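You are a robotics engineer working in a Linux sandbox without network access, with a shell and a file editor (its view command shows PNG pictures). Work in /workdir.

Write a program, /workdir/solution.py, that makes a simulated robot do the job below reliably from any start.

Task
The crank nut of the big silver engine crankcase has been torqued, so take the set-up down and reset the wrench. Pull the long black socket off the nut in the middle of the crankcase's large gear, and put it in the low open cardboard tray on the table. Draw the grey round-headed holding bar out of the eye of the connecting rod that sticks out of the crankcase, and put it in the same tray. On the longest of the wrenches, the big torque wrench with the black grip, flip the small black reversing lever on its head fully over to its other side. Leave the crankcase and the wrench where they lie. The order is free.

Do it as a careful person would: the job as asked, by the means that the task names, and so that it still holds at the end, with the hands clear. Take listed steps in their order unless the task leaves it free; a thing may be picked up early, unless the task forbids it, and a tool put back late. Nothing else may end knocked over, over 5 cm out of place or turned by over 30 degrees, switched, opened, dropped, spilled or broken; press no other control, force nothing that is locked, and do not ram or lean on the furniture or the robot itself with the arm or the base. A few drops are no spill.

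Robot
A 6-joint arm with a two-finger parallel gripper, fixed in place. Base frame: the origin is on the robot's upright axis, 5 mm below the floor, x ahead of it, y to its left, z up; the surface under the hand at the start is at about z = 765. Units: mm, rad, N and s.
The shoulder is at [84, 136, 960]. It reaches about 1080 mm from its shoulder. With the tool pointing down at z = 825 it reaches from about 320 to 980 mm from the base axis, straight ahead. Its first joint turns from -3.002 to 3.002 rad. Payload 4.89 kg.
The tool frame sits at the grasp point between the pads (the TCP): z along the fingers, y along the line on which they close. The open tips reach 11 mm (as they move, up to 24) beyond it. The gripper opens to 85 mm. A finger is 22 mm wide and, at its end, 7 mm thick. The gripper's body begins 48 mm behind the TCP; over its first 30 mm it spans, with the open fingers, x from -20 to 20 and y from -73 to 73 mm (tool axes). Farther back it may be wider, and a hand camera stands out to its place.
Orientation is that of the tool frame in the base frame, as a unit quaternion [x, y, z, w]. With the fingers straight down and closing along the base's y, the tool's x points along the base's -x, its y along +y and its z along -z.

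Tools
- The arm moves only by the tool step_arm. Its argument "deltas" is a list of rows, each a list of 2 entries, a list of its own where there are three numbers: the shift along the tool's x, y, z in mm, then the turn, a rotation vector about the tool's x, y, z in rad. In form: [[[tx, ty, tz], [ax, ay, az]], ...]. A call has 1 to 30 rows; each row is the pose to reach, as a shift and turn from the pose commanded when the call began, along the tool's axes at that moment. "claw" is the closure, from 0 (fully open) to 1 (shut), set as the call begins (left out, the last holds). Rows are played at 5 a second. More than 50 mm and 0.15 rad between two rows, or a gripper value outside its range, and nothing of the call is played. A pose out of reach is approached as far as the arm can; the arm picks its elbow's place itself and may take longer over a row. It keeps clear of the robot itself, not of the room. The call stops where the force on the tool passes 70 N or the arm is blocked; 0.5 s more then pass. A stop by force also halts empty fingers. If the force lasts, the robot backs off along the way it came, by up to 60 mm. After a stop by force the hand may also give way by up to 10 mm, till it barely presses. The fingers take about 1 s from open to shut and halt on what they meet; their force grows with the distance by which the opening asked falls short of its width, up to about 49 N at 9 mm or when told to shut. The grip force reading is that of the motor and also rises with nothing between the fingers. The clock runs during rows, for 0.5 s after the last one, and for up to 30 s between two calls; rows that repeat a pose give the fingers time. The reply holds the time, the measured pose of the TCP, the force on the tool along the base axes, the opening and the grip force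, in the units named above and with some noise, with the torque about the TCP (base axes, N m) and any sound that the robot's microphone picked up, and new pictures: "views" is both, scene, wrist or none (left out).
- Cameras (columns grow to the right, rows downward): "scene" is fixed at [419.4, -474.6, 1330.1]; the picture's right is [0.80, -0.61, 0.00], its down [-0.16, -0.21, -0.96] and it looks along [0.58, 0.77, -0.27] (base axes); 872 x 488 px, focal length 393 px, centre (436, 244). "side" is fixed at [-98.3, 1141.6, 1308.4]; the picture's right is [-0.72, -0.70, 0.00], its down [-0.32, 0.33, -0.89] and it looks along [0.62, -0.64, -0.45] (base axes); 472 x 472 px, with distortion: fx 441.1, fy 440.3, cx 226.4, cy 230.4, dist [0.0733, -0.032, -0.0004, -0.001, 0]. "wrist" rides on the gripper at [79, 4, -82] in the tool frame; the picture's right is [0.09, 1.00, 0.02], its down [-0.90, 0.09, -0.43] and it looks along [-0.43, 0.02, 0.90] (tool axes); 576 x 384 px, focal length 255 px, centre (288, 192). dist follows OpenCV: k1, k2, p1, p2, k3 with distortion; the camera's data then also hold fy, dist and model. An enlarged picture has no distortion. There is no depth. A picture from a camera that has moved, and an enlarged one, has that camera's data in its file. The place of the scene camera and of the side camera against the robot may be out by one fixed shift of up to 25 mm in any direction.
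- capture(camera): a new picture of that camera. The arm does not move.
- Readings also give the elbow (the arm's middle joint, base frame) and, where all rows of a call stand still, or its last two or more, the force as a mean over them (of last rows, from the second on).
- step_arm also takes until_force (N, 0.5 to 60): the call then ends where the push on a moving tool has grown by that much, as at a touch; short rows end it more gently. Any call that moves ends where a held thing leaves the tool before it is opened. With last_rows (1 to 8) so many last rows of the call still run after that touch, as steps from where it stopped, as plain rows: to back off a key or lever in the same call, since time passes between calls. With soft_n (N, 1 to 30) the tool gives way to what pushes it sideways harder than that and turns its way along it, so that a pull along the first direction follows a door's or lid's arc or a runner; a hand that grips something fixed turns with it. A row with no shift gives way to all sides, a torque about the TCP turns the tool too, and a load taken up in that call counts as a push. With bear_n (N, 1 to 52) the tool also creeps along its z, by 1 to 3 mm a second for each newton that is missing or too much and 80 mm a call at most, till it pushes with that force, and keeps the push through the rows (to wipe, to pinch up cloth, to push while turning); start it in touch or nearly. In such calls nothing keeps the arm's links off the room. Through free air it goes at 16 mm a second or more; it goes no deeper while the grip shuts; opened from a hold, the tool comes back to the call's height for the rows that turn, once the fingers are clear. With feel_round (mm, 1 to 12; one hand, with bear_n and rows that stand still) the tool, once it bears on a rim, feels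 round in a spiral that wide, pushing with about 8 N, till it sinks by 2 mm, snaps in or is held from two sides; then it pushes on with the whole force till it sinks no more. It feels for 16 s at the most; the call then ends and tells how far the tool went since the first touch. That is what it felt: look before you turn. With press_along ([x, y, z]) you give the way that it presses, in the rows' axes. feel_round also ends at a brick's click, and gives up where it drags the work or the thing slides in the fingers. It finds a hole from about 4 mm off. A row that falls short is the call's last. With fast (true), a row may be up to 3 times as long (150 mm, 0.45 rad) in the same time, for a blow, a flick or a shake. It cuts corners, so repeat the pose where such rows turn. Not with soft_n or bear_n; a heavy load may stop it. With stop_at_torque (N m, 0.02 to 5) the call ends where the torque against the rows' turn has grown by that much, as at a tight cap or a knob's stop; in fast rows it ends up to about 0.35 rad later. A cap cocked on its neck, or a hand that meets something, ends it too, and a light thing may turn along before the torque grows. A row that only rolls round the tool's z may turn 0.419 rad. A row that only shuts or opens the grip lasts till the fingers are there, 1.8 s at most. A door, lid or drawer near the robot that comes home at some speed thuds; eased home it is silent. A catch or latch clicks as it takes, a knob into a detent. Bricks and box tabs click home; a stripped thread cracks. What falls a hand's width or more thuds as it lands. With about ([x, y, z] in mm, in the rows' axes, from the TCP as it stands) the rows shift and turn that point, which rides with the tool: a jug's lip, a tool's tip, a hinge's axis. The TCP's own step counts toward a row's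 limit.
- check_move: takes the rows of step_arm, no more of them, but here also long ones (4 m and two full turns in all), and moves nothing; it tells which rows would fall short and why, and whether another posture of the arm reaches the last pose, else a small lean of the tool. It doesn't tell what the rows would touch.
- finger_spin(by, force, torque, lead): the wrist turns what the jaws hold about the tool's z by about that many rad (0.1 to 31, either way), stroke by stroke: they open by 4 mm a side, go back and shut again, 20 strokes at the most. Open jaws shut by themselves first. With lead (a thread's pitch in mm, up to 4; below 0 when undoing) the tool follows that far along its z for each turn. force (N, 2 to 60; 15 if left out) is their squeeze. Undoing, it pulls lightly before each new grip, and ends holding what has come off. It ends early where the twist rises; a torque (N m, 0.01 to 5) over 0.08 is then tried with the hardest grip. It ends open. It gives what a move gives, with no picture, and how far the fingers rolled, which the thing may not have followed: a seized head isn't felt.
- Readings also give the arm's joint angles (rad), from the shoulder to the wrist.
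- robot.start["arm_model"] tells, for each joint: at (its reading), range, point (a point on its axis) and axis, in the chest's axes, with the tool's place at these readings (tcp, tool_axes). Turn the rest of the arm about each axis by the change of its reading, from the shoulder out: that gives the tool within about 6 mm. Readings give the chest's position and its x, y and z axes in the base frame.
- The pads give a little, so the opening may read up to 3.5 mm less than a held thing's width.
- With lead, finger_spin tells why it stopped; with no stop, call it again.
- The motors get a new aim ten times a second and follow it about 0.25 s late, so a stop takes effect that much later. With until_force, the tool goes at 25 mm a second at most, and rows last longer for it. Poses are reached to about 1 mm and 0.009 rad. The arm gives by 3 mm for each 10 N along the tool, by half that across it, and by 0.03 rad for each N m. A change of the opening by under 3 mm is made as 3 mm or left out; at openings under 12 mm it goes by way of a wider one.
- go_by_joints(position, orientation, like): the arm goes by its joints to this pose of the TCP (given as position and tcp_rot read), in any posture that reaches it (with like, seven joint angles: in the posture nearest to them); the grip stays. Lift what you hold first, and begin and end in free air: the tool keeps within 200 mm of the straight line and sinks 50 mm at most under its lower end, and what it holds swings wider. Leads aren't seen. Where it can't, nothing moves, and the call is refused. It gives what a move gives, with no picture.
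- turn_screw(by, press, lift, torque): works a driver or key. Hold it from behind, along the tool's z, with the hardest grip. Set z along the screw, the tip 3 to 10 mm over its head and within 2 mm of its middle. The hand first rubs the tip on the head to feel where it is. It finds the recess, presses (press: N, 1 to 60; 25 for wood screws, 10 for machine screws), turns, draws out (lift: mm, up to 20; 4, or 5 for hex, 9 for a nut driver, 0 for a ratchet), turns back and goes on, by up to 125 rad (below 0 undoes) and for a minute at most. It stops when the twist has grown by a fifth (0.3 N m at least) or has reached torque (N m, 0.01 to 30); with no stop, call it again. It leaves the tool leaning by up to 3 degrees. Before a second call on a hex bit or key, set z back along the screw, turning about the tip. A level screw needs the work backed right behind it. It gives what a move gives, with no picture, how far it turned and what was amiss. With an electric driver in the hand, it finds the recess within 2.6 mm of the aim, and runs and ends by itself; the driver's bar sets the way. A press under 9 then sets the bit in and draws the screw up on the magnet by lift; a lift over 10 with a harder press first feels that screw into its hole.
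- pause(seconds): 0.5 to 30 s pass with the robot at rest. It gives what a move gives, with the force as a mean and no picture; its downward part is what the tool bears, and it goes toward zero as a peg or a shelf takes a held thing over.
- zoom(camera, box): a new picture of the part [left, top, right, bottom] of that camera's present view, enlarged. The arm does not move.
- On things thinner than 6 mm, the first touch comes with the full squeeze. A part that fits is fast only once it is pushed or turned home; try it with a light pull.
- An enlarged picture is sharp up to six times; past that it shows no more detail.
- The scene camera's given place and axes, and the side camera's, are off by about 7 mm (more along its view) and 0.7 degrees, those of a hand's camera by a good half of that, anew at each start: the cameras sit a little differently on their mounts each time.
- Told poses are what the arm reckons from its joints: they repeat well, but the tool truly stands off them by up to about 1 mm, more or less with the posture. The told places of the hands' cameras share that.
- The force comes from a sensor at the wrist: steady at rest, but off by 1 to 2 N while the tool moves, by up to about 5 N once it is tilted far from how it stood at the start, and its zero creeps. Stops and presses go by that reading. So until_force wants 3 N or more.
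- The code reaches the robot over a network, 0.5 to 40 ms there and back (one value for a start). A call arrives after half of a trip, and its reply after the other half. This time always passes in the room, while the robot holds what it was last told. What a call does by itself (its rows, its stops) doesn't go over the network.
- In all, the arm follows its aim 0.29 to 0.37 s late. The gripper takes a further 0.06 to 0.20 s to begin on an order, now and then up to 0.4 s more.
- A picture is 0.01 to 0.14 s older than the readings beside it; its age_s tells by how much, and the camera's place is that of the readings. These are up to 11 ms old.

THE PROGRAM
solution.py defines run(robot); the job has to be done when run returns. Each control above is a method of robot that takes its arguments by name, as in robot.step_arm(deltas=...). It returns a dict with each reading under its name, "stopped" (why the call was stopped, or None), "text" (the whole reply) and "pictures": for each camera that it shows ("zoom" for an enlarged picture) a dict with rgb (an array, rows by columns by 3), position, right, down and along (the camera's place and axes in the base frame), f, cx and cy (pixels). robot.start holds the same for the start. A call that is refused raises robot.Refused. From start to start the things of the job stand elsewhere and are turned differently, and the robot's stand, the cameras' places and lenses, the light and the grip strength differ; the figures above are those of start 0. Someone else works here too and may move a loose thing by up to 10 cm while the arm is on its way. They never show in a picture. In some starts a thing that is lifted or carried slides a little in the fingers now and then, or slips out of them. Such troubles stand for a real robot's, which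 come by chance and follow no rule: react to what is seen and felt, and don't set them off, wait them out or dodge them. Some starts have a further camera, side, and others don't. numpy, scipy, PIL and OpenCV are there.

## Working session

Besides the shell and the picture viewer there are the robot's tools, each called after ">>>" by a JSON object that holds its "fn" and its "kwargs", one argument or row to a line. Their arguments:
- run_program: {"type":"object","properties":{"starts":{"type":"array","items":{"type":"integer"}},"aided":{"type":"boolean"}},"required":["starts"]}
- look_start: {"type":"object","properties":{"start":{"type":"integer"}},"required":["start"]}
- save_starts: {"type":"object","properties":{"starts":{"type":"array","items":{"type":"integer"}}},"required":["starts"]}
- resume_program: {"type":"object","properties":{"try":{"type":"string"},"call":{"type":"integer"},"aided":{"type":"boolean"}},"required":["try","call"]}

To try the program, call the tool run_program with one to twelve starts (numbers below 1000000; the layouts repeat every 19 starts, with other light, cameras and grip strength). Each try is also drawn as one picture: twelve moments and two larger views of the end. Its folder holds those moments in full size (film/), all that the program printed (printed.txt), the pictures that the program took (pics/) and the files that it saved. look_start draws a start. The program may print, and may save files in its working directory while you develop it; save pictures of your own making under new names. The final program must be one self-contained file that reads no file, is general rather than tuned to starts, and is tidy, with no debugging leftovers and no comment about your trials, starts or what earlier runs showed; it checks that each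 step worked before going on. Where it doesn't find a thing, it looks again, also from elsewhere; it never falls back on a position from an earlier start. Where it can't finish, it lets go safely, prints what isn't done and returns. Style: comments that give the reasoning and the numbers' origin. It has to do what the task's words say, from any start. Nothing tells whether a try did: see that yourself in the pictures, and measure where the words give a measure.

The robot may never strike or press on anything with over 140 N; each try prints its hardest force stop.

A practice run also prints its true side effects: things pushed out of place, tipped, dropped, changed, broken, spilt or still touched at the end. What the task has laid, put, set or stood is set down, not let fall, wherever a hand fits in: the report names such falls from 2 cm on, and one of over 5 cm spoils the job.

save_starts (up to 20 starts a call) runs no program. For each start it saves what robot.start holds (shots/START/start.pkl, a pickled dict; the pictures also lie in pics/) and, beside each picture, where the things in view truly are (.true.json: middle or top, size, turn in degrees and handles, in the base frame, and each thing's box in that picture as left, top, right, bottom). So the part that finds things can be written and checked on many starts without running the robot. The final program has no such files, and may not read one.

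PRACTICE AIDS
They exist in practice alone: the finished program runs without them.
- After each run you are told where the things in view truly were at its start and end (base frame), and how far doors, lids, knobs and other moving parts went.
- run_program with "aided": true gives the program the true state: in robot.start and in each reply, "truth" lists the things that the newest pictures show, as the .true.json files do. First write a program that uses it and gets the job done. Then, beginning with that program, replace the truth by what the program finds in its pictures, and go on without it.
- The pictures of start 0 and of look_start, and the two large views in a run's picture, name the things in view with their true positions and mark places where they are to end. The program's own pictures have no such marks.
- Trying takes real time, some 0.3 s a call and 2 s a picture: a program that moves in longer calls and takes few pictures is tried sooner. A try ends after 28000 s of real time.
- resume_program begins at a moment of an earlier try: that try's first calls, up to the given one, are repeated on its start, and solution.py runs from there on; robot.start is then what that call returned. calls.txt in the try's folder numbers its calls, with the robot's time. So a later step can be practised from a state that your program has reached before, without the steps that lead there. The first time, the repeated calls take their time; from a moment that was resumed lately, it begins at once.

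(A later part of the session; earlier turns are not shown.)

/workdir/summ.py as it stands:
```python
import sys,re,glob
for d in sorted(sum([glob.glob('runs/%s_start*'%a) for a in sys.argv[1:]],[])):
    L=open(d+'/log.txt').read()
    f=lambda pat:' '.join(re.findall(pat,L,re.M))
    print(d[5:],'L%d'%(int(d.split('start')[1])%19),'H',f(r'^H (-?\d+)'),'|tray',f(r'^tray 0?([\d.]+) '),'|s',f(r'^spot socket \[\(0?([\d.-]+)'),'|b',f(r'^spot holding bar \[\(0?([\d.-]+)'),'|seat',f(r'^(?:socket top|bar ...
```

>>> {"fn": "run_program", "kwargs": {
  "starts": [2001,2002,2003,2004,2005,2006,2007,2008,2009,2010,2011,2012]
}}

```text
start 2001: the program ran to its end; ended at 192 s after 96 calls; force stops 0; side effects: none; picture: runs/024_start2001/film.png
truly, at the start (base frame, mm): deep socket middle [828.0, 134.0, 960.0], turned -114.0 degrees; card tray top [523.0, 612.0, 764.0], turned 152.0 degrees; crank holding bar middle [816.0, 31.0, 898.0], turned -118.0 degrees; large torque wrench reversing lever middle [820.0, 337.0, 786.0], turned to -0.0 degrees (shut 0.0, open 50.0); funnel middle [464.0, 322.0, 822.0], turned -140.0 degrees; low cardboard tray middle [523.0, 612.0, 786.0], turned 152.0 degrees
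truly, at the end (base frame, mm): deep socket middle [574.0, 613.0, 803.0], turned -20.0 degrees; card tray top [523.0, 612.0, 764.0], turned 152.0 degrees; crank holding bar middle [481.0, 630.0, 779.0], turned -29.0 degrees; large torque wrench reversing lever middle [825.0, 334.0, 786.0], turned to 50.0 degrees (shut 0.0, open 50.0); large torque wrench square drive middle [839.0, 362.0, 791.0], turned to 0.0 degrees (shut 0.0, open 360.0); crank nut middle [842.0, 126.0, 930.0], turned -114.0 degrees; small torque wrench setting grip middle [737.0, 415.0, 777.0], turned to 0.0 degrees (shut 0.0, open 270.0); small idler gear middle [910.0, 139.0, 937.0], turned to -0.0 degrees (shut 0.0, open 360.0); large starter gear middle [848.0, 122.0, 916.0], turned to 0.0 degrees (shut 0.0, open 360.0); engine crankcase middle [930.0, 249.0, 853.0], turned -114.0 degrees; bubble wrap middle [882.0, 409.0, 763.0]; small torque wrench middle [879.0, 468.0, 777.0], turned -160.0 degrees; can lid middle [913.0, 659.0, 942.0], turned -21.0 degrees; taper punch middle [845.0, 486.0, 767.0], turned 110.0 degrees; small torque wrench reversing lever middle [923.0, 472.0, 780.0], turned to 0.0 degrees (shut 0.0, open 50.0); large torque wrench middle [759.0, 233.0, 774.0], turned -122.0 degrees
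truly, parts that move: large torque wrench reversing lever turns from 0 (shut) to 50 (open) degrees: -0 at the start, -0 to 50 on the way, 50 at the end; large starter gear turns from 0 (shut) to 360 (open) degrees: 0 at the start, 0 to 0 on the way, 0 at the end; small idler gear turns from 0 (shut) to 360 (open) degrees: -0 at the start, -0 to -0 on the way, -0 at the end; crankshaft turns from 0 (shut) to 360 (open) degrees: -0.2 at the start, -0.2 to -0.2 on the way, -0.2 at the end; connecting rod turns from 0 (shut) to 360 (open) degrees: -12.3 at the start, -12.3 to -12.3 on the way, -12.3 at the end; cam chain turns from -100 (shut) to 100 (open) degrees: -1.5 at the start, -1.5 to -1.5 on the way, -1.5 at the end; chain tensioner guide turns from 0 (shut) to 12 (open) degrees: -0 at the start, -0 to -0 on the way, -0 at the end; cam chain turns from -100 (shut) to 100 (open) degrees: 1.4 at the start, 1.4 to 1.4 on the way, 1.4 at the end
Done: socket and bar are in the tray, the lever is over.

start 2002: the program ran to its end; ended at 179 s after 90 calls; force stops 0; side effects: none; picture: runs/024_start2002/film.png
truly, at the start (base frame, mm): deep socket middle [817.0, 234.0, 962.0], turned -106.0 degrees; card tray top [496.0, 566.0, 765.0], turned -91.0 degrees; crank holding bar middle [819.0, 130.0, 900.0], turned -110.0 degrees; large torque wrench reversing lever middle [781.0, 434.0, 788.0], turned to -0.0 degrees (shut 0.0, open 50.0); large torque wrench setting grip middle [630.0, 104.0, 780.0], turned to 0.0 degrees (shut 0.0, open 270.0)
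truly, at the end (base frame, mm): deep socket middle [541.0, 591.0, 804.0], turned 6.0 degrees; card tray top [496.0, 566.0, 765.0], turned -91.0 degrees; crank holding bar middle [449.0, 562.0, 780.0], turned -2.0 degrees; large torque wrench reversing lever middle [787.0, 431.0, 788.0], turned to 50.0 degrees (shut 0.0, open 50.0); large torque wrench square drive middle [796.0, 461.0, 792.0], turned to 0.0 degrees (shut 0.0, open 360.0); crank nut middle [832.0, 228.0, 931.0], turned -106.0 degrees; small idler gear middle [896.0, 250.0, 938.0], turned to -0.0 degrees (shut 0.0, open 360.0); small torque wrench setting grip middle [688.0, 499.0, 778.0], turned to 0.0 degrees (shut 0.0, open 270.0); large starter gear middle [838.0, 225.0, 917.0], turned to 0.0 degrees (shut 0.0, open 360.0); engine crankcase middle [901.0, 361.0, 854.0], turned -106.0 degrees; bubble wrap middle [832.0, 514.0, 765.0]; small torque wrench middle [821.0, 571.0, 779.0], turned -152.0 degrees; can lid middle [829.0, 766.0, 944.0], turned -14.0 degrees; taper punch middle [785.0, 585.0, 768.0], turned 118.0 degrees; small torque wrench reversing lever middle [864.0, 582.0, 781.0], turned to 0.0 degrees (shut 0.0, open 50.0); large torque wrench middle [739.0, 321.0, 776.0], turned -112.0 degrees
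truly, parts that move: large torque wrench reversing lever turns from 0 (shut) to 50 (open) degrees: -0 at the start, -0 to 50 on the way, 50 at the end; large torque wrench setting grip turns from 0 (shut) to 270 (open) degrees: 0 at the start, 0 to 0 on the way, 0 at the end; large starter gear turns from 0 (shut) to 360 (open) degrees: 0 at the start, 0 to 0 on the way, 0 at the end; small idler gear turns from 0 (shut) to 360 (open) degrees: -0 at the start, -0 to -0 on the way, -0 at the end; crankshaft turns from 0 (shut) to 360 (open) degrees: -0.2 at the start, -0.2 to -0.2 on the way, -0.2 at the end; connecting rod turns from 0 (shut) to 360 (open) degrees: -12.3 at the start, -12.3 to -12.3 on the way, -12.3 at the end; cam chain turns from -100 (shut) to 100 (open) degrees: -1.5 at the start, -1.5 to -1.5 on the way, -1.5 at the end; cam chain turns from -100 (shut) to 100 (open) degrees: 1.4 at the start, 1.4 to 1.4 on the way, 1.4 at the end
Done: socket and bar are in the tray, the lever is over.

start 2003: the program ran to its end; ended at 188 s after 90 calls; force stops 0; side effects: none; picture: runs/024_start2003/film.png
truly, at the start (base frame, mm): deep socket middle [435.0, 720.0, 952.0], turned -63.0 degrees; card tray top [37.0, 630.0, 756.0], turned -24.0 degrees; crank holding bar middle [508.0, 646.0, 890.0], turned -66.0 degrees; large torque wrench reversing lever middle [272.0, 840.0, 778.0], turned to -0.0 degrees (shut 0.0, open 50.0); lid middle [267.0, 392.0, 967.0], turned 79.0 degrees; motor oil bottle middle [267.0, 392.0, 863.0], turned 79.0 degrees; large torque wrench setting grip middle [389.0, 497.0, 770.0], turned to 0.0 degrees (shut 0.0, open 270.0)
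truly, at the end (base frame, mm): deep socket middle [84.0, 637.0, 795.0], turned -11.0 degrees; card tray top [37.0, 630.0, 756.0], turned -24.0 degrees; crank holding bar middle [-2.0, 651.0, 770.0], turned -25.0 degrees; large torque wrench reversing lever middle [276.0, 842.0, 778.0], turned to 50.0 degrees (shut 0.0, open 50.0); large torque wrench square drive middle [263.0, 871.0, 783.0], turned to 0.0 degrees (shut 0.0, open 360.0); crank nut middle [450.0, 726.0, 922.0], turned -63.0 degrees; small idler gear middle [482.0, 787.0, 928.0], turned to -0.0 degrees (shut 0.0, open 360.0); large starter gear middle [457.0, 728.0, 908.0], turned to 0.0 degrees (shut 0.0, open 360.0); engine crankcase middle [409.0, 871.0, 845.0], turned -62.0 degrees; small torque wrench setting grip middle [159.0, 824.0, 769.0], turned to 0.0 degrees (shut 0.0, open 270.0); bubble wrap middle [254.0, 934.0, 755.0]; small torque wrench middle [206.0, 968.0, 769.0], turned -108.0 degrees; large torque wrench middle [312.0, 728.0, 766.0], turned -71.0 degrees; can lid middle [77.0, 1114.0, 934.0], turned 30.0 degrees; small torque wrench reversing lever middle [230.0, 1005.0, 771.0], turned to 0.0 degrees (shut 0.0, open 50.0); taper punch middle [170.0, 953.0, 758.0], turned 162.0 degrees
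truly, parts that move: large torque wrench reversing lever turns from 0 (shut) to 50 (open) degrees: -0 at the start, -0 to 50 on the way, 50 at the end; large torque wrench setting grip turns from 0 (shut) to 270 (open) degrees: 0 at the start, 0 to 0 on the way, 0 at the end; large starter gear turns from 0 (shut) to 360 (open) degrees: 0 at the start, 0 to 0 on the way, 0 at the end; small idler gear turns from 0 (shut) to 360 (open) degrees: -0 at the start, -0 to -0 on the way, -0 at the end; crankshaft turns from 0 (shut) to 360 (open) degrees: -0.2 at the start, -0.2 to -0.2 on the way, -0.2 at the end; connecting rod turns from 0 (shut) to 360 (open) degrees: -12.3 at the start, -12.3 to -12.3 on the way, -12.3 at the end; cam chain turns from -100 (shut) to 100 (open) degrees: -1.5 at the start, -1.5 to -1.5 on the way, -1.5 at the end; cam chain turns from -100 (shut) to 100 (open) degrees: 1.4 at the start, 1.4 to 1.4 on the way, 1.4 at the end
Done: socket and bar are in the tray, the lever is over.

start 2004: the program ran to its end; ended at 192 s after 96 calls; force stops 0; side effects: none; picture: runs/024_start2004/film.png
truly, at the start (base frame, mm): deep socket middle [784.0, 162.0, 956.0], turned -111.0 degrees; card tray top [503.0, 761.0, 760.0], turned 133.0 degrees; crank holding bar middle [777.0, 59.0, 894.0], turned -115.0 degrees; large torque wrench reversing lever middle [765.0, 364.0, 782.0], turned to -0.0 degrees (shut 0.0, open 50.0); funnel middle [485.0, 440.0, 818.0], turned 91.0 degrees
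truly, at the end (base frame, mm): deep socket middle [551.0, 749.0, 799.0], turned -33.0 degrees; card tray top [503.0, 761.0, 760.0], turned 133.0 degrees; crank holding bar middle [473.0, 791.0, 774.0], turned -47.0 degrees; large torque wrench reversing lever middle [770.0, 361.0, 782.0], turned to 50.0 degrees (shut 0.0, open 50.0); large torque wrench square drive middle [782.0, 390.0, 787.0], turned to -0.0 degrees (shut 0.0, open 360.0); small idler gear middle [865.0, 171.0, 933.0], turned to -0.0 degrees (shut 0.0, open 360.0); crank nut middle [798.0, 154.0, 926.0], turned -111.0 degrees; small torque wrench setting grip middle [678.0, 437.0, 773.0], turned to 0.0 degrees (shut 0.0, open 270.0); engine crankcase middle [879.0, 282.0, 849.0], turned -111.0 degrees; large starter gear middle [805.0, 151.0, 912.0], turned to 0.0 degrees (shut 0.0, open 360.0); bubble wrap middle [823.0, 439.0, 759.0]; can lid middle [840.0, 691.0, 938.0], turned -18.0 degrees; small torque wrench middle [816.0, 498.0, 773.0], turned -156.0 degrees; taper punch middle [781.0, 514.0, 762.0], turned 113.0 degrees; large torque wrench middle [708.0, 259.0, 770.0], turned -120.0 degrees; extension bar middle [890.0, 492.0, 773.0], turned -156.0 degrees
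truly, parts that move: large torque wrench reversing lever turns from 0 (shut) to 50 (open) degrees: -0 at the start, -0 to 50 on the way, 50 at the end; large starter gear turns from 0 (shut) to 360 (open) degrees: 0 at the start, 0 to 0 on the way, 0 at the end; small idler gear turns from 0 (shut) to 360 (open) degrees: -0 at the start, -0 to -0 on the way, -0 at the end; crankshaft turns from 0 (shut) to 360 (open) degrees: -0.2 at the start, -0.2 to -0.2 on the way, -0.2 at the end; connecting rod turns from 0 (shut) to 360 (open) degrees: -12.3 at the start, -12.3 to -12 on the way, -12.3 at the end; cam chain turns from -100 (shut) to 100 (open) degrees: -1.5 at the start, -1.5 to -1.5 on the way, -1.5 at the end; cam chain turns from -100 (shut) to 100 (open) degrees: 1.4 at the start, 1.4 to 1.4 on the way, 1.4 at the end; chain tensioner guide turns from 0 (shut) to 12 (open) degrees: -0 at the start, -0 to -0 on the way, -0 at the end
Done: socket and bar are in the tray, the lever is over.

start 2005: the program ran to its end; ended at 200 s after 102 calls; force stops 0; side effects: none; picture: runs/024_start2005/film.png
truly, at the start (base frame, mm): deep socket middle [748.0, -444.0, 953.0], turned -153.0 degrees; card tray top [745.0, 108.0, 756.0], turned -134.0 degrees; crank holding bar middle [674.0, -517.0, 891.0], turned -157.0 degrees; large torque wrench reversing lever middle [870.0, -282.0, 779.0], turned to -0.0 degrees (shut 0.0, open 50.0)
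truly, at the end (base frame, mm): deep socket middle [794.0, 96.0, 795.0], turned -36.0 degrees; card tray top [745.0, 108.0, 756.0], turned -134.0 degrees; crank holding bar middle [712.0, 134.0, 771.0], turned -44.0 degrees; large torque wrench reversing lever middle [871.0, -287.0, 779.0], turned to 50.0 degrees (shut 0.0, open 50.0); large torque wrench square drive middle [900.0, -274.0, 784.0], turned to 0.0 degrees (shut 0.0, open 360.0); crank nut middle [754.0, -460.0, 923.0], turned -153.0 degrees; small idler gear middle [815.0, -491.0, 929.0], turned to -0.0 degrees (shut 0.0, open 360.0); large starter gear middle [756.0, -466.0, 909.0], turned to 0.0 degrees (shut 0.0, open 360.0); small torque wrench setting grip middle [854.0, -169.0, 769.0], turned to 0.0 degrees (shut 0.0, open 270.0); engine crankcase middle [899.0, -419.0, 846.0], turned -153.0 degrees; bubble wrap middle [963.0, -265.0, 756.0]; large torque wrench middle [757.0, -322.0, 767.0], turned -162.0 degrees; small torque wrench middle [998.0, -217.0, 770.0], turned 161.0 degrees; crankshaft middle [763.0, -485.0, 868.0], turned to -0.2 degrees (shut 0.0, open 360.0); taper punch middle [983.0, -181.0, 759.0], turned 71.0 degrees; small torque wrench reversing lever middle [1034.0, -241.0, 772.0], turned to 0.0 degrees (shut 0.0, open 50.0)
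truly, parts that move: large torque wrench reversing lever turns from 0 (shut) to 50 (open) degrees: -0 at the start, -0 to 50 on the way, 50 at the end; large starter gear turns from 0 (shut) to 360 (open) degrees: 0 at the start, 0 to 0 on the way, 0 at the end; small idler gear turns from 0 (shut) to 360 (open) degrees: -0 at the start, -0 to -0 on the way, -0 at the end; crankshaft turns from 0 (shut) to 360 (open) degrees: -0.2 at the start, -0.2 to -0.2 on the way, -0.2 at the end; connecting rod turns from 0 (shut) to 360 (open) degrees: -12.3 at the start, -12.3 to -12.3 on the way, -12.3 at the end; cam chain turns from -100 (shut) to 100 (open) degrees: -1.5 at the start, -1.5 to -1.5 on the way, -1.5 at the end; cam chain turns from -100 (shut) to 100 (open) degrees: 1.4 at the start, 1.4 to 1.4 on the way, 1.4 at the end; chain tensioner guide turns from 0 (shut) to 12 (open) degrees: -0 at the start, -0 to -0 on the way, -0 at the end
Done: socket and bar are in the tray, the lever is over.

start 2006: the program ran to its end; ended at 190 s after 93 calls; force stops 0; side effects: none; picture: runs/024_start2006/film.png
truly, at the start (base frame, mm): deep socket middle [849.0, 193.0, 961.0], turned -112.0 degrees; card tray top [633.0, 715.0, 764.0], turned 1.0 degrees; crank holding bar middle [840.0, 90.0, 899.0], turned -115.0 degrees; measuring jug middle [495.0, 438.0, 833.0], turned 60.0 degrees; lube cap middle [433.0, 611.0, 851.0], turned 107.0 degrees; assembly lube bottle middle [433.0, 611.0, 806.0], turned 107.0 degrees; small torque wrench setting grip middle [747.0, 470.0, 777.0], turned to 0.0 degrees (shut 0.0, open 270.0)
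truly, at the end (base frame, mm): deep socket middle [680.0, 747.0, 803.0], turned 8.0 degrees; card tray top [633.0, 715.0, 764.0], turned 1.0 degrees; crank holding bar middle [593.0, 715.0, 779.0], turned 1.0 degrees; large torque wrench reversing lever middle [839.0, 392.0, 787.0], turned to 50.0 degrees (shut 0.0, open 50.0); large torque wrench square drive middle [852.0, 421.0, 791.0], turned to 0.0 degrees (shut 0.0, open 360.0); crank nut middle [863.0, 185.0, 930.0], turned -112.0 degrees; small idler gear middle [930.0, 201.0, 937.0], turned to -0.0 degrees (shut 0.0, open 360.0); large starter gear middle [869.0, 182.0, 916.0], turned to 0.0 degrees (shut 0.0, open 360.0); small torque wrench setting grip middle [747.0, 470.0, 777.0], turned to 0.0 degrees (shut 0.0, open 270.0); engine crankcase middle [945.0, 311.0, 853.0], turned -112.0 degrees; bubble wrap middle [892.0, 470.0, 763.0]; small torque wrench middle [886.0, 528.0, 777.0], turned -157.0 degrees; large torque wrench middle [777.0, 289.0, 775.0], turned -120.0 degrees; taper punch middle [851.0, 545.0, 767.0], turned 112.0 degrees; can lid middle [913.0, 721.0, 943.0], turned -19.0 degrees; crankshaft middle [887.0, 172.0, 876.0], turned to -0.2 degrees (shut 0.0, open 360.0)
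truly, parts that move: small torque wrench setting grip turns from 0 (shut) to 270 (open) degrees: 0 at the start, 0 to 0 on the way, 0 at the end; large starter gear turns from 0 (shut) to 360 (open) degrees: 0 at the start, 0 to 0 on the way, 0 at the end; small idler gear turns from 0 (shut) to 360 (open) degrees: -0 at the start, -0 to -0 on the way, -0 at the end; crankshaft turns from 0 (shut) to 360 (open) degrees: -0.2 at the start, -0.2 to -0.2 on the way, -0.2 at the end; connecting rod turns from 0 (shut) to 360 (open) degrees: -12.3 at the start, -12.3 to -12.3 on the way, -12.3 at the end; cam chain turns from -100 (shut) to 100 (open) degrees: -1.5 at the start, -1.5 to -1.5 on the way, -1.5 at the end; cam chain turns from -100 (shut) to 100 (open) degrees: 1.4 at the start, 1.4 to 1.4 on the way, 1.4 at the end; chain tensioner guide turns from 0 (shut) to 12 (open) degrees: -0 at the start, -0 to -0 on the way, -0 at the end
Done: socket and bar are in the tray, the lever is over.

start 2007: the program ran to its end; ended at 183 s after 92 calls; force stops 0; side effects: none; picture: runs/024_start2007/film.png
truly, at the start (base frame, mm): deep socket middle [612.0, 603.0, 954.0], turned -67.0 degrees; card tray top [50.0, 680.0, 758.0], turned -96.0 degrees; crank holding bar middle [679.0, 525.0, 892.0], turned -70.0 degrees; large torque wrench reversing lever middle [458.0, 735.0, 780.0], turned to -0.0 degrees (shut 0.0, open 50.0); lube cap middle [173.0, 435.0, 844.0], turned 179.0 degrees; assembly lube bottle middle [173.0, 435.0, 799.0], turned 179.0 degrees; large torque wrench setting grip middle [550.0, 384.0, 772.0], turned to 0.0 degrees (shut 0.0, open 270.0)
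truly, at the end (base frame, mm): deep socket middle [96.0, 705.0, 797.0], turned 4.0 degrees; card tray top [50.0, 680.0, 758.0], turned -96.0 degrees; crank holding bar middle [2.0, 676.0, 772.0], turned -6.0 degrees; large torque wrench reversing lever middle [464.0, 737.0, 780.0], turned to 50.0 degrees (shut 0.0, open 50.0); large torque wrench square drive middle [453.0, 766.0, 785.0], turned to 0.0 degrees (shut 0.0, open 360.0); crank nut middle [628.0, 608.0, 924.0], turned -66.0 degrees; small idler gear middle [664.0, 666.0, 930.0], turned to -0.0 degrees (shut 0.0, open 360.0); small torque wrench setting grip middle [344.0, 727.0, 770.0], turned to 0.0 degrees (shut 0.0, open 270.0); large starter gear middle [635.0, 610.0, 910.0], turned to 0.0 degrees (shut 0.0, open 360.0); engine crankcase middle [597.0, 755.0, 847.0], turned -67.0 degrees; bubble wrap middle [447.0, 830.0, 757.0]; small torque wrench middle [402.0, 867.0, 771.0], turned -112.0 degrees; can lid middle [284.0, 1022.0, 936.0], turned 26.0 degrees; taper punch middle [365.0, 855.0, 760.0], turned 157.0 degrees; large torque wrench middle [491.0, 620.0, 768.0], turned -76.0 degrees; extension bar middle [459.0, 914.0, 771.0], turned -112.0 degrees
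truly, parts that move: large torque wrench reversing lever turns from 0 (shut) to 50 (open) degrees: -0 at the start, -0 to 50 on the way, 50 at the end; large torque wrench setting grip turns from 0 (shut) to 270 (open) degrees: 0 at the start, 0 to 0 on the way, 0 at the end; large starter gear turns from 0 (shut) to 360 (open) degrees: 0 at the start, 0 to 0 on the way, 0 at the end; small idler gear turns from 0 (shut) to 360 (open) degrees: -0 at the start, -0 to -0 on the way, -0 at the end; crankshaft turns from 0 (shut) to 360 (open) degrees: -0.2 at the start, -0.2 to -0.2 on the way, -0.2 at the end; connecting rod turns from 0 (shut) to 360 (open) degrees: -12.3 at the start, -12.3 to -12.3 on the way, -12.3 at the end; cam chain turns from -100 (shut) to 100 (open) degrees: -1.5 at the start, -1.5 to -1.5 on the way, -1.5 at the end; cam chain turns from -100 (shut) to 100 (open) degrees: 1.4 at the start, 1.4 to 1.4 on the way, 1.4 at the end
Done: socket and bar are in the tray, the lever is over.

start 2008: the program ran to its end; ended at 183 s after 90 calls; force stops 0; side effects: none; picture: runs/024_start2008/film.png
truly, at the start (base frame, mm): deep socket middle [586.0, 650.0, 963.0], turned -69.0 degrees; card tray top [116.0, 578.0, 767.0], turned 38.0 degrees; crank holding bar middle [650.0, 568.0, 901.0], turned -73.0 degrees; large torque wrench reversing lever middle [437.0, 788.0, 789.0], turned to -0.0 degrees (shut 0.0, open 50.0); lid middle [398.0, 413.0, 978.0], turned 157.0 degrees; motor oil bottle middle [398.0, 413.0, 874.0], turned 157.0 degrees
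truly, at the end (base frame, mm): deep socket middle [136.0, 626.0, 805.0], turned 46.0 degrees; card tray top [116.0, 578.0, 766.0], turned 38.0 degrees; crank holding bar middle [87.0, 550.0, 781.0], turned 39.0 degrees; large torque wrench reversing lever middle [443.0, 789.0, 789.0], turned to 50.0 degrees (shut 0.0, open 50.0); large torque wrench square drive middle [433.0, 818.0, 794.0], turned to -0.0 degrees (shut 0.0, open 360.0); crank nut middle [602.0, 654.0, 933.0], turned -69.0 degrees; small idler gear middle [640.0, 711.0, 939.0], turned to -0.0 degrees (shut 0.0, open 360.0); small torque wrench setting grip middle [323.0, 784.0, 779.0], turned to 0.0 degrees (shut 0.0, open 270.0); large starter gear middle [609.0, 655.0, 919.0], turned to 0.0 degrees (shut 0.0, open 360.0); engine crankcase middle [577.0, 802.0, 856.0], turned -69.0 degrees; bubble wrap middle [430.0, 883.0, 766.0]; small torque wrench middle [386.0, 922.0, 780.0], turned -115.0 degrees; large torque wrench middle [470.0, 672.0, 777.0], turned -76.0 degrees; can lid middle [275.0, 1082.0, 945.0], turned 23.0 degrees; taper punch middle [349.0, 911.0, 769.0], turned 155.0 degrees; crankshaft middle [628.0, 660.0, 878.0], turned to -0.2 degrees (shut 0.0, open 360.0)
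truly, parts that move: large torque wrench reversing lever turns from 0 (shut) to 50 (open) degrees: -0 at the start, -0 to 50 on the way, 50 at the end; large starter gear turns from 0 (shut) to 360 (open) degrees: 0 at the start, 0 to 0 on the way, 0 at the end; small idler gear turns from 0 (shut) to 360 (open) degrees: -0 at the start, -0 to -0 on the way, -0 at the end; crankshaft turns from 0 (shut) to 360 (open) degrees: -0.2 at the start, -0.2 to -0.2 on the way, -0.2 at the end; connecting rod turns from 0 (shut) to 360 (open) degrees: -12.3 at the start, -12.3 to -12.3 on the way, -12.3 at the end; cam chain turns from -100 (shut) to 100 (open) degrees: -1.5 at the start, -1.5 to -1.5 on the way, -1.5 at the end; cam chain turns from -100 (shut) to 100 (open) degrees: 1.4 at the start, 1.4 to 1.4 on the way, 1.4 at the end; chain tensioner guide turns from 0 (shut) to 12 (open) degrees: -0 at the start, -0 to -0 on the way, -0 at the end
Done: socket and bar are in the tray, the lever is over.

start 2009: the program ran to its end; ended at 192 s after 93 calls; force stops 0; side effects: none; picture: runs/024_start2009/film.png
truly, at the start (base frame, mm): deep socket middle [842.0, 96.0, 961.0], turned -114.0 degrees; card tray top [521.0, 724.0, 764.0], turned -65.0 degrees; crank holding bar middle [830.0, -6.0, 899.0], turned -117.0 degrees; large torque wrench setting grip middle [639.0, -7.0, 779.0], turned to 0.0 degrees (shut 0.0, open 270.0); large starter gear middle [862.0, 85.0, 916.0], turned to 0.0 degrees (shut 0.0, open 360.0); connecting rod middle [844.0, 24.0, 877.0], turned to -12.3 degrees (shut 0.0, open 360.0); cam chain middle [797.0, -1.0, 808.0], turned to -3.1 degrees (shut -100.0, open 100.0); cam chain middle [818.0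, -5.0, 818.0], turned to -5.5 degrees (shut -100.0, open 100.0)
truly, at the end (base frame, mm): deep socket middle [566.0, 699.0, 803.0], turned -50.0 degrees; card tray top [521.0, 725.0, 764.0], turned -65.0 degrees; crank holding bar middle [507.0, 760.0, 779.0], turned -64.0 degrees; large torque wrench reversing lever middle [838.0, 296.0, 787.0], turned to 50.0 degrees (shut 0.0, open 50.0); large torque wrench square drive middle [852.0, 324.0, 791.0], turned to -0.0 degrees (shut 0.0, open 360.0); crank nut middle [856.0, 88.0, 930.0], turned -114.0 degrees; small idler gear middle [923.0, 102.0, 937.0], turned to -0.0 degrees (shut 0.0, open 360.0); large starter gear middle [862.0, 85.0, 916.0], turned to 0.0 degrees (shut 0.0, open 360.0); small torque wrench setting grip middle [749.0, 377.0, 777.0], turned to 0.0 degrees (shut 0.0, open 270.0); engine crankcase middle [942.0, 211.0, 853.0], turned -114.0 degrees; bubble wrap middle [895.0, 372.0, 764.0]; small torque wrench middle [891.0, 430.0, 777.0], turned -159.0 degrees; large torque wrench middle [774.0, 194.0, 775.0], turned -121.0 degrees; taper punch middle [857.0, 449.0, 767.0], turned 110.0 degrees; can lid middle [925.0, 622.0, 943.0], turned -21.0 degrees; crankshaft middle [879.0, 74.0, 876.0], turned to -0.2 degrees (shut 0.0, open 360.0)
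truly, parts that move: large torque wrench setting grip turns from 0 (shut) to 270 (open) degrees: 0 at the start, 0 to 0 on the way, 0 at the end; large starter gear turns from 0 (shut) to 360 (open) degrees: 0 at the start, 0 to 0 on the way, 0 at the end; connecting rod turns from 0 (shut) to 360 (open) degrees: -12.3 at the start, -12.3 to -12.3 on the way, -12.3 at the end; cam chain turns from -100 (shut) to 100 (open) degrees: -3.1 at the start, -3.1 to -3.1 on the way, -3.1 at the end; cam chain turns from -100 (shut) to 100 (open) degrees: -5.5 at the start, -5.6 to -5.5 on the way, -5.6 at the end; small idler gear turns from 0 (shut) to 360 (open) degrees: -0 at the start, -0 to -0 on the way, -0 at the end; crankshaft turns from 0 (shut) to 360 (open) degrees: -0.2 at the start, -0.2 to -0.2 on the way, -0.2 at the end; cam chain turns from -100 (shut) to 100 (open) degrees: -1.5 at the start, -1.5 to -1.5 on the way, -1.5 at the end
Done: socket and bar are in the tray, the lever is over.

start 2010: the program ran to its end; ended at 183 s after 93 calls; force stops 0; side effects: none; picture: runs/024_start2010/film.png
truly, at the start (base frame, mm): deep socket middle [861.0, 68.0, 966.0], turned -106.0 degrees; card tray top [556.0, 658.0, 769.0], turned -120.0 degrees; crank holding bar middle [862.0, -36.0, 904.0], turned -110.0 degrees; paint can middle [470.0, 310.0, 844.0], turned 149.0 degrees
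truly, at the end (base frame, mm): deep socket middle [602.0, 653.0, 808.0], turned -4.0 degrees; crank holding bar middle [515.0, 684.0, 784.0], turned -30.0 degrees; large torque wrench reversing lever middle [832.0, 265.0, 792.0], turned to 50.0 degrees (shut 0.0, open 50.0); large torque wrench square drive middle [842.0, 294.0, 797.0], turned to 0.0 degrees (shut 0.0, open 360.0); can lid middle [876.0, 600.0, 948.0], turned -14.0 degrees; small idler gear middle [941.0, 83.0, 942.0], turned to -0.0 degrees (shut 0.0, open 360.0); small torque wrench setting grip middle [733.0, 334.0, 782.0], turned to 0.0 degrees (shut 0.0, open 270.0); small torque wrench middle [867.0, 405.0, 783.0], turned -152.0 degrees; crank nut middle [876.0, 61.0, 936.0], turned -107.0 degrees; bubble wrap middle [878.0, 347.0, 769.0]; engine crankcase middle [946.0, 194.0, 859.0], turned -106.0 degrees; small torque wrench reversing lever middle [910.0, 415.0, 785.0], turned to 0.0 degrees (shut 0.0, open 50.0); taper punch middle [831.0, 419.0, 773.0], turned 118.0 degrees; large starter gear middle [882.0, 58.0, 922.0], turned to 0.0 degrees (shut 0.0, open 360.0); extension bar middle [941.0, 405.0, 783.0], turned -152.0 degrees; large torque wrench middle [777.0, 158.0, 780.0], turned -115.0 degrees
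truly, parts that move: large starter gear turns from 0 (shut) to 360 (open) degrees: 0 at the start, 0 to 0 on the way, 0 at the end; small idler gear turns from 0 (shut) to 360 (open) degrees: -0 at the start, -0 to -0 on the way, -0 at the end; crankshaft turns from 0 (shut) to 360 (open) degrees: -0.2 at the start, -0.2 to -0.2 on the way, -0.2 at the end; connecting rod turns from 0 (shut) to 360 (open) degrees: -12.3 at the start, -12.3 to -12.3 on the way, -12.3 at the end; cam chain turns from -100 (shut) to 100 (open) degrees: -1.5 at the start, -1.5 to -1.5 on the way, -1.5 at the end; chain tensioner guide turns from 0 (shut) to 12 (open) degrees: -0 at the start, -0 to -0 on the way, -0 at the end; cam chain turns from -100 (shut) to 100 (open) degrees: 1.4 at the start, 1.4 to 1.4 on the way, 1.4 at the end; cam chain turns from -100 (shut) to 100 (open) degrees: -5.5 at the start, -5.6 to -5.5 on the way, -5.6 at the end
Done: socket and bar are in the tray, the lever is over.

start 2011: the program ran to its end; ended at 185 s after 93 calls; force stops 0; side effects: none; picture: runs/024_start2011/film.png
truly, at the start (base frame, mm): deep socket middle [770.0, 274.0, 959.0], turned -106.0 degrees; card tray top [396.0, 764.0, 763.0], turned -172.0 degrees; crank holding bar middle [772.0, 170.0, 897.0], turned -109.0 degrees; large torque wrench reversing lever middle [733.0, 473.0, 785.0], turned to -0.0 degrees (shut 0.0, open 50.0); large starter gear middle [791.0, 265.0, 915.0], turned to 0.0 degrees (shut 0.0, open 360.0); connecting rod middle [783.0, 202.0, 875.0], turned to -12.3 degrees (shut 0.0, open 360.0); measuring jug middle [403.0, 427.0, 831.0], turned 143.0 degrees; small idler gear middle [849.0, 290.0, 935.0], turned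 to -0.0 degrees (shut 0.0, open 360.0); crankshaft middle [810.0, 257.0, 875.0], turned to -0.2 degrees (shut 0.0, open 360.0); large torque wrench setting grip middle [584.0, 143.0, 777.0], turned to 0.0 degrees (shut 0.0, open 270.0); cam chain middle [740.0, 171.0, 807.0], turned to -3.1 degrees (shut -100.0, open 100.0); cam chain middle [761.0, 170.0, 817.0], turned to -5.5 degrees (shut -100.0, open 100.0); cam chain middle [785.0, 168.0, 828.0], turned to 1.4 degrees (shut -100.0, open 100.0); cam chain middle [811.0, 166.0, 841.0], turned to -1.5 degrees (shut -100.0, open 100.0); large torque wrench middle [685.0, 363.0, 773.0], turned -115.0 degrees; chain tensioner guide middle [836.0, 120.0, 873.0], turned to -0.0 degrees (shut 0.0, open 12.0)
truly, at the end (base frame, mm): deep socket middle [435.0, 797.0, 802.0], turned 16.0 degrees; card tray top [396.0, 764.0, 763.0], turned -172.0 degrees; crank holding bar middle [350.0, 752.0, 777.0], turned 8.0 degrees; large torque wrench reversing lever middle [739.0, 471.0, 785.0], turned to 50.0 degrees (shut 0.0, open 50.0); large torque wrench square drive middle [748.0, 501.0, 790.0], turned to -0.0 degrees (shut 0.0, open 360.0); small idler gear middle [849.0, 290.0, 935.0], turned to -0.0 degrees (shut 0.0, open 360.0); engine crankcase middle [854.0, 401.0, 852.0], turned -106.0 degrees; small torque wrench setting grip middle [640.0, 539.0, 776.0], turned to 0.0 degrees (shut 0.0, open 270.0); bubble wrap middle [784.0, 553.0, 762.0]; large starter gear middle [791.0, 265.0, 915.0], turned to 0.0 degrees (shut 0.0, open 360.0); small torque wrench middle [772.0, 611.0, 776.0], turned -151.0 degrees; can lid middle [779.0, 806.0, 941.0], turned -13.0 degrees; small torque wrench reversing lever middle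 [815.0, 622.0, 778.0], turned to 0.0 degrees (shut 0.0, open 50.0); taper punch middle [736.0, 624.0, 765.0], turned 118.0 degrees; extension bar middle [847.0, 612.0, 776.0], turned -151.0 degrees; large torque wrench middle [690.0, 361.0, 773.0], turned -113.0 degrees
truly, parts that move: large torque wrench reversing lever turns from 0 (shut) to 50 (open) degrees: -0 at the start, -0 to 50 on the way, 50 at the end; large starter gear turns from 0 (shut) to 360 (open) degrees: 0 at the start, 0 to 0 on the way, 0 at the end; connecting rod turns from 0 (shut) to 360 (open) degrees: -12.3 at the start, -12.3 to -12.3 on the way, -12.3 at the end; small idler gear turns from 0 (shut) to 360 (open) degrees: -0 at the start, -0 to -0 on the way, -0 at the end; crankshaft turns from 0 (shut) to 360 (open) degrees: -0.2 at the start, -0.2 to -0.2 on the way, -0.2 at the end; large torque wrench setting grip turns from 0 (shut) to 270 (open) degrees: 0 at the start, 0 to 0 on the way, 0 at the end; cam chain turns from -100 (shut) to 100 (open) degrees: -3.1 at the start, -3.1 to -3.1 on the way, -3.1 at the end; cam chain turns from -100 (shut) to 100 (open) degrees: -5.5 at the start, -5.6 to -5.5 on the way, -5.6 at the end
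Done: socket and bar are in the tray, the lever is over.

start 2012: the program ran to its end; ended at 186 s after 93 calls; force stops 0; side effects: none; picture: runs/024_start2012/film.png
truly, at the start (base frame, mm): deep socket middle [809.0, 109.0, 954.0], turned -113.0 degrees; card tray top [475.0, 551.0, 758.0], turned -62.0 degrees; crank holding bar middle [799.0, 6.0, 892.0], turned -116.0 degrees; hand guard bracket middle [395.0, 316.0, 804.0], turned -46.0 degrees; large torque wrench setting grip middle [609.0, 1.0, 772.0], turned to 0.0 degrees (shut 0.0, open 270.0)
truly, at the end (base frame, mm): deep socket middle [518.0, 527.0, 797.0], turned -54.0 degrees; card tray top [475.0, 551.0, 758.0], turned -62.0 degrees; crank holding bar middle [454.0, 587.0, 773.0], turned -61.0 degrees; large torque wrench reversing lever middle [801.0, 309.0, 780.0], turned to 50.0 degrees (shut 0.0, open 50.0); large torque wrench square drive middle [813.0, 337.0, 785.0], turned to -0.0 degrees (shut 0.0, open 360.0); small idler gear middle [890.0, 116.0, 931.0], turned to -0.0 degrees (shut 0.0, open 360.0); crank nut middle [823.0, 101.0, 924.0], turned -113.0 degrees; small torque wrench setting grip middle [710.0, 387.0, 771.0], turned to 0.0 degrees (shut 0.0, open 270.0); large starter gear middle [829.0, 97.0, 910.0], turned to 0.0 degrees (shut 0.0, open 360.0); engine crankcase middle [907.0, 226.0, 847.0], turned -112.0 degrees; can lid middle [880.0, 636.0, 936.0], turned -20.0 degrees; bubble wrap middle [856.0, 385.0, 757.0]; small torque wrench middle [851.0, 444.0, 771.0], turned -158.0 degrees; taper punch middle [816.0, 461.0, 761.0], turned 112.0 degrees; large torque wrench middle [740.0, 205.0, 768.0], turned -119.0 degrees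; extension bar middle [925.0, 436.0, 771.0], turned -158.0 degrees
truly, parts that move: large torque wrench setting grip turns from 0 (shut) to 270 (open) degrees: 0 at the start, 0 to 0 on the way, 0 at the end; large starter gear turns from 0 (shut) to 360 (open) degrees: 0 at the start, 0 to 0 on the way, 0 at the end; small idler gear turns from 0 (shut) to 360 (open) degrees: -0 at the start, -0 to -0 on the way, -0 at the end; crankshaft turns from 0 (shut) to 360 (open) degrees: -0.2 at the start, -0.2 to -0.2 on the way, -0.2 at the end; connecting rod turns from 0 (shut) to 360 (open) degrees: -12.3 at the start, -12.3 to -12.3 on the way, -12.3 at the end; cam chain turns from -100 (shut) to 100 (open) degrees: -1.5 at the start, -1.5 to -1.5 on the way, -1.5 at the end; cam chain turns from -100 (shut) to 100 (open) degrees: 1.4 at the start, 1.4 to 1.4 on the way, 1.4 at the end; chain tensioner guide turns from 0 (shut) to 12 (open) degrees: -0 at the start, -0 to -0 on the way, -0 at the end
Done: socket and bar are in the tray, the lever is over.
```

```bash
cd /workdir && ls && ls -d runs/* 2>/dev/null | tail -3; python summ.py 024 | head -150
```

```text
ba0.pkl
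ba_all.pkl
ba_f.pkl
base.py
build.sh
data.py
dev.py
drop.py
geo.pkl
geo.py
he.py
keep.py
m1.py
m2.py
m3.py
mast.py
mont.py
moved.py
o1
o2
obs.pkl
parts
pc.py
pics
probe.py
rel.py
runs
shots
solution.py
src
start0
summ.py
t1.py
t10.py
t11.py
t12.py
t13.py
t14.py
t2.py
t20.py
t21.py
t22.py
t23.py
t24.py
t25.py
t26.py
t27.py
t28.py
t29.py
t2h.py
t3.py
t30.py
t31.py
t32.py
t33.py
t34.py
t35.py
t36.py
t37.py
t38.py
t39.py
t4.py
t40.py
t41.py
t42.py
t43.py
t44.py
t45.py
t46.py
t47.py
t48.py
t49.py
t5.py
t6.py
t7.py
t8.py
t9.py
traydata.py
v
vis.py
x0.npy
runs/024_start2010
runs/024_start2011
runs/024_start2012
024_start2001 L6 H 58 80 34 0 |tray .56 .57 .57 .57 .55 |s .66 .65 .64 |b .5 |seat .59 .88 |chk .75 .76 |head .79 .73 .77 |lev -25.3 25.5 |g ['91']  
024_start2002 L7 H 57 78 33 -0 |tray .54 .54 .55 .54 .55 |s .62 .63 .63 |b .56 |seat .58 .94 |chk .44 .74 |head .82 .74 .80 |lev -25.9 25.3 |g ['91']  
024_start2003 L8 H 59 91 35 1 |tray .60 .59 .60 .58 .60 |s .54 .54 .53 |b .6 |seat .52 .92 |chk .44 .70 |head .82 .67 .81 |lev -25.3 25.3 |g ['19']  
024_start2004 L9 H 58 95 34 1 |tray .55 .54 .51 .52 .51 |s .61 .61 .62 |b .58 |seat .60 .90 |chk .59 .72 |head .80 .59 .81 |lev -25.6 24.2 |g ['19']  
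024_start2005 L10 H 58 81 33 1 |tray .48 .52 .53 .54 .55 .55 |s .59 .61 .59 |b .51 |seat .58 .88 |chk .49 .76 |head .80 .74 .82 |lev -25.5 24.7 |g ['66']  
024_start2006 L11 H 60 98 38 1 |tray .58 .60 .60 .60 .60 |s .66 .63 .66 |b .3 .29 |seat .59 .85 |chk .45 .66 |head .80 .82 .80 |lev -24.5 26.4 |g ['76']  
024_start2007 L12 H 58 79 32 1 |tray .53 .53 .54 .52 .55 |s .53 .51 .5 |b .51 |seat .53 .91 |chk .62 .74 |head .81 .78 .86 |lev -26.1 24.7 |g ['33']  
024_start2008 L13 H 59 81 33 0 |tray .57 .55 .58 .58 .57 |s .68 .65 .67 |b .6 |seat .57 .92 |chk .55 .67 |head .82 .78 .78 |lev -25.5 27.2 |g ['56']  
024_start2009 L14 H 59 93 37 1 |tray .51 .53 .53 .54 .57 |s .59 .6 .61 |b .55 |seat .62 .87 |chk .68 .76 |head .84 .72 .83 |lev -25.3 25.7 |g ['72']  
024_start2010 L15 H 58 92 36 1 |tray .55 .53 .53 .52 .54 |s .64 .64 .64 |b .56 |seat .59 .92 |chk .56 .75 |head .79 .77 .81 |lev -23.6 25.5 |g ['59']  
024_start2011 L16 H 58 79 33 0 |tray .66 .65 .67 .66 .64 |s .66 .69 .67 |b .57 |seat .59 .88 |chk .52 .76 |head .83 .77 .82 |lev -24.0 25.2 |g ['23']  
024_start2012 L17 H 59 90 36 0 |tray .50 .51 .51 .52 .55 |s .62 .6 .63 |b .63 |seat .62 .90 |chk .49 .74 |head .81 .52 .78 |lev -26.5 25.4 |g ['55']  
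```

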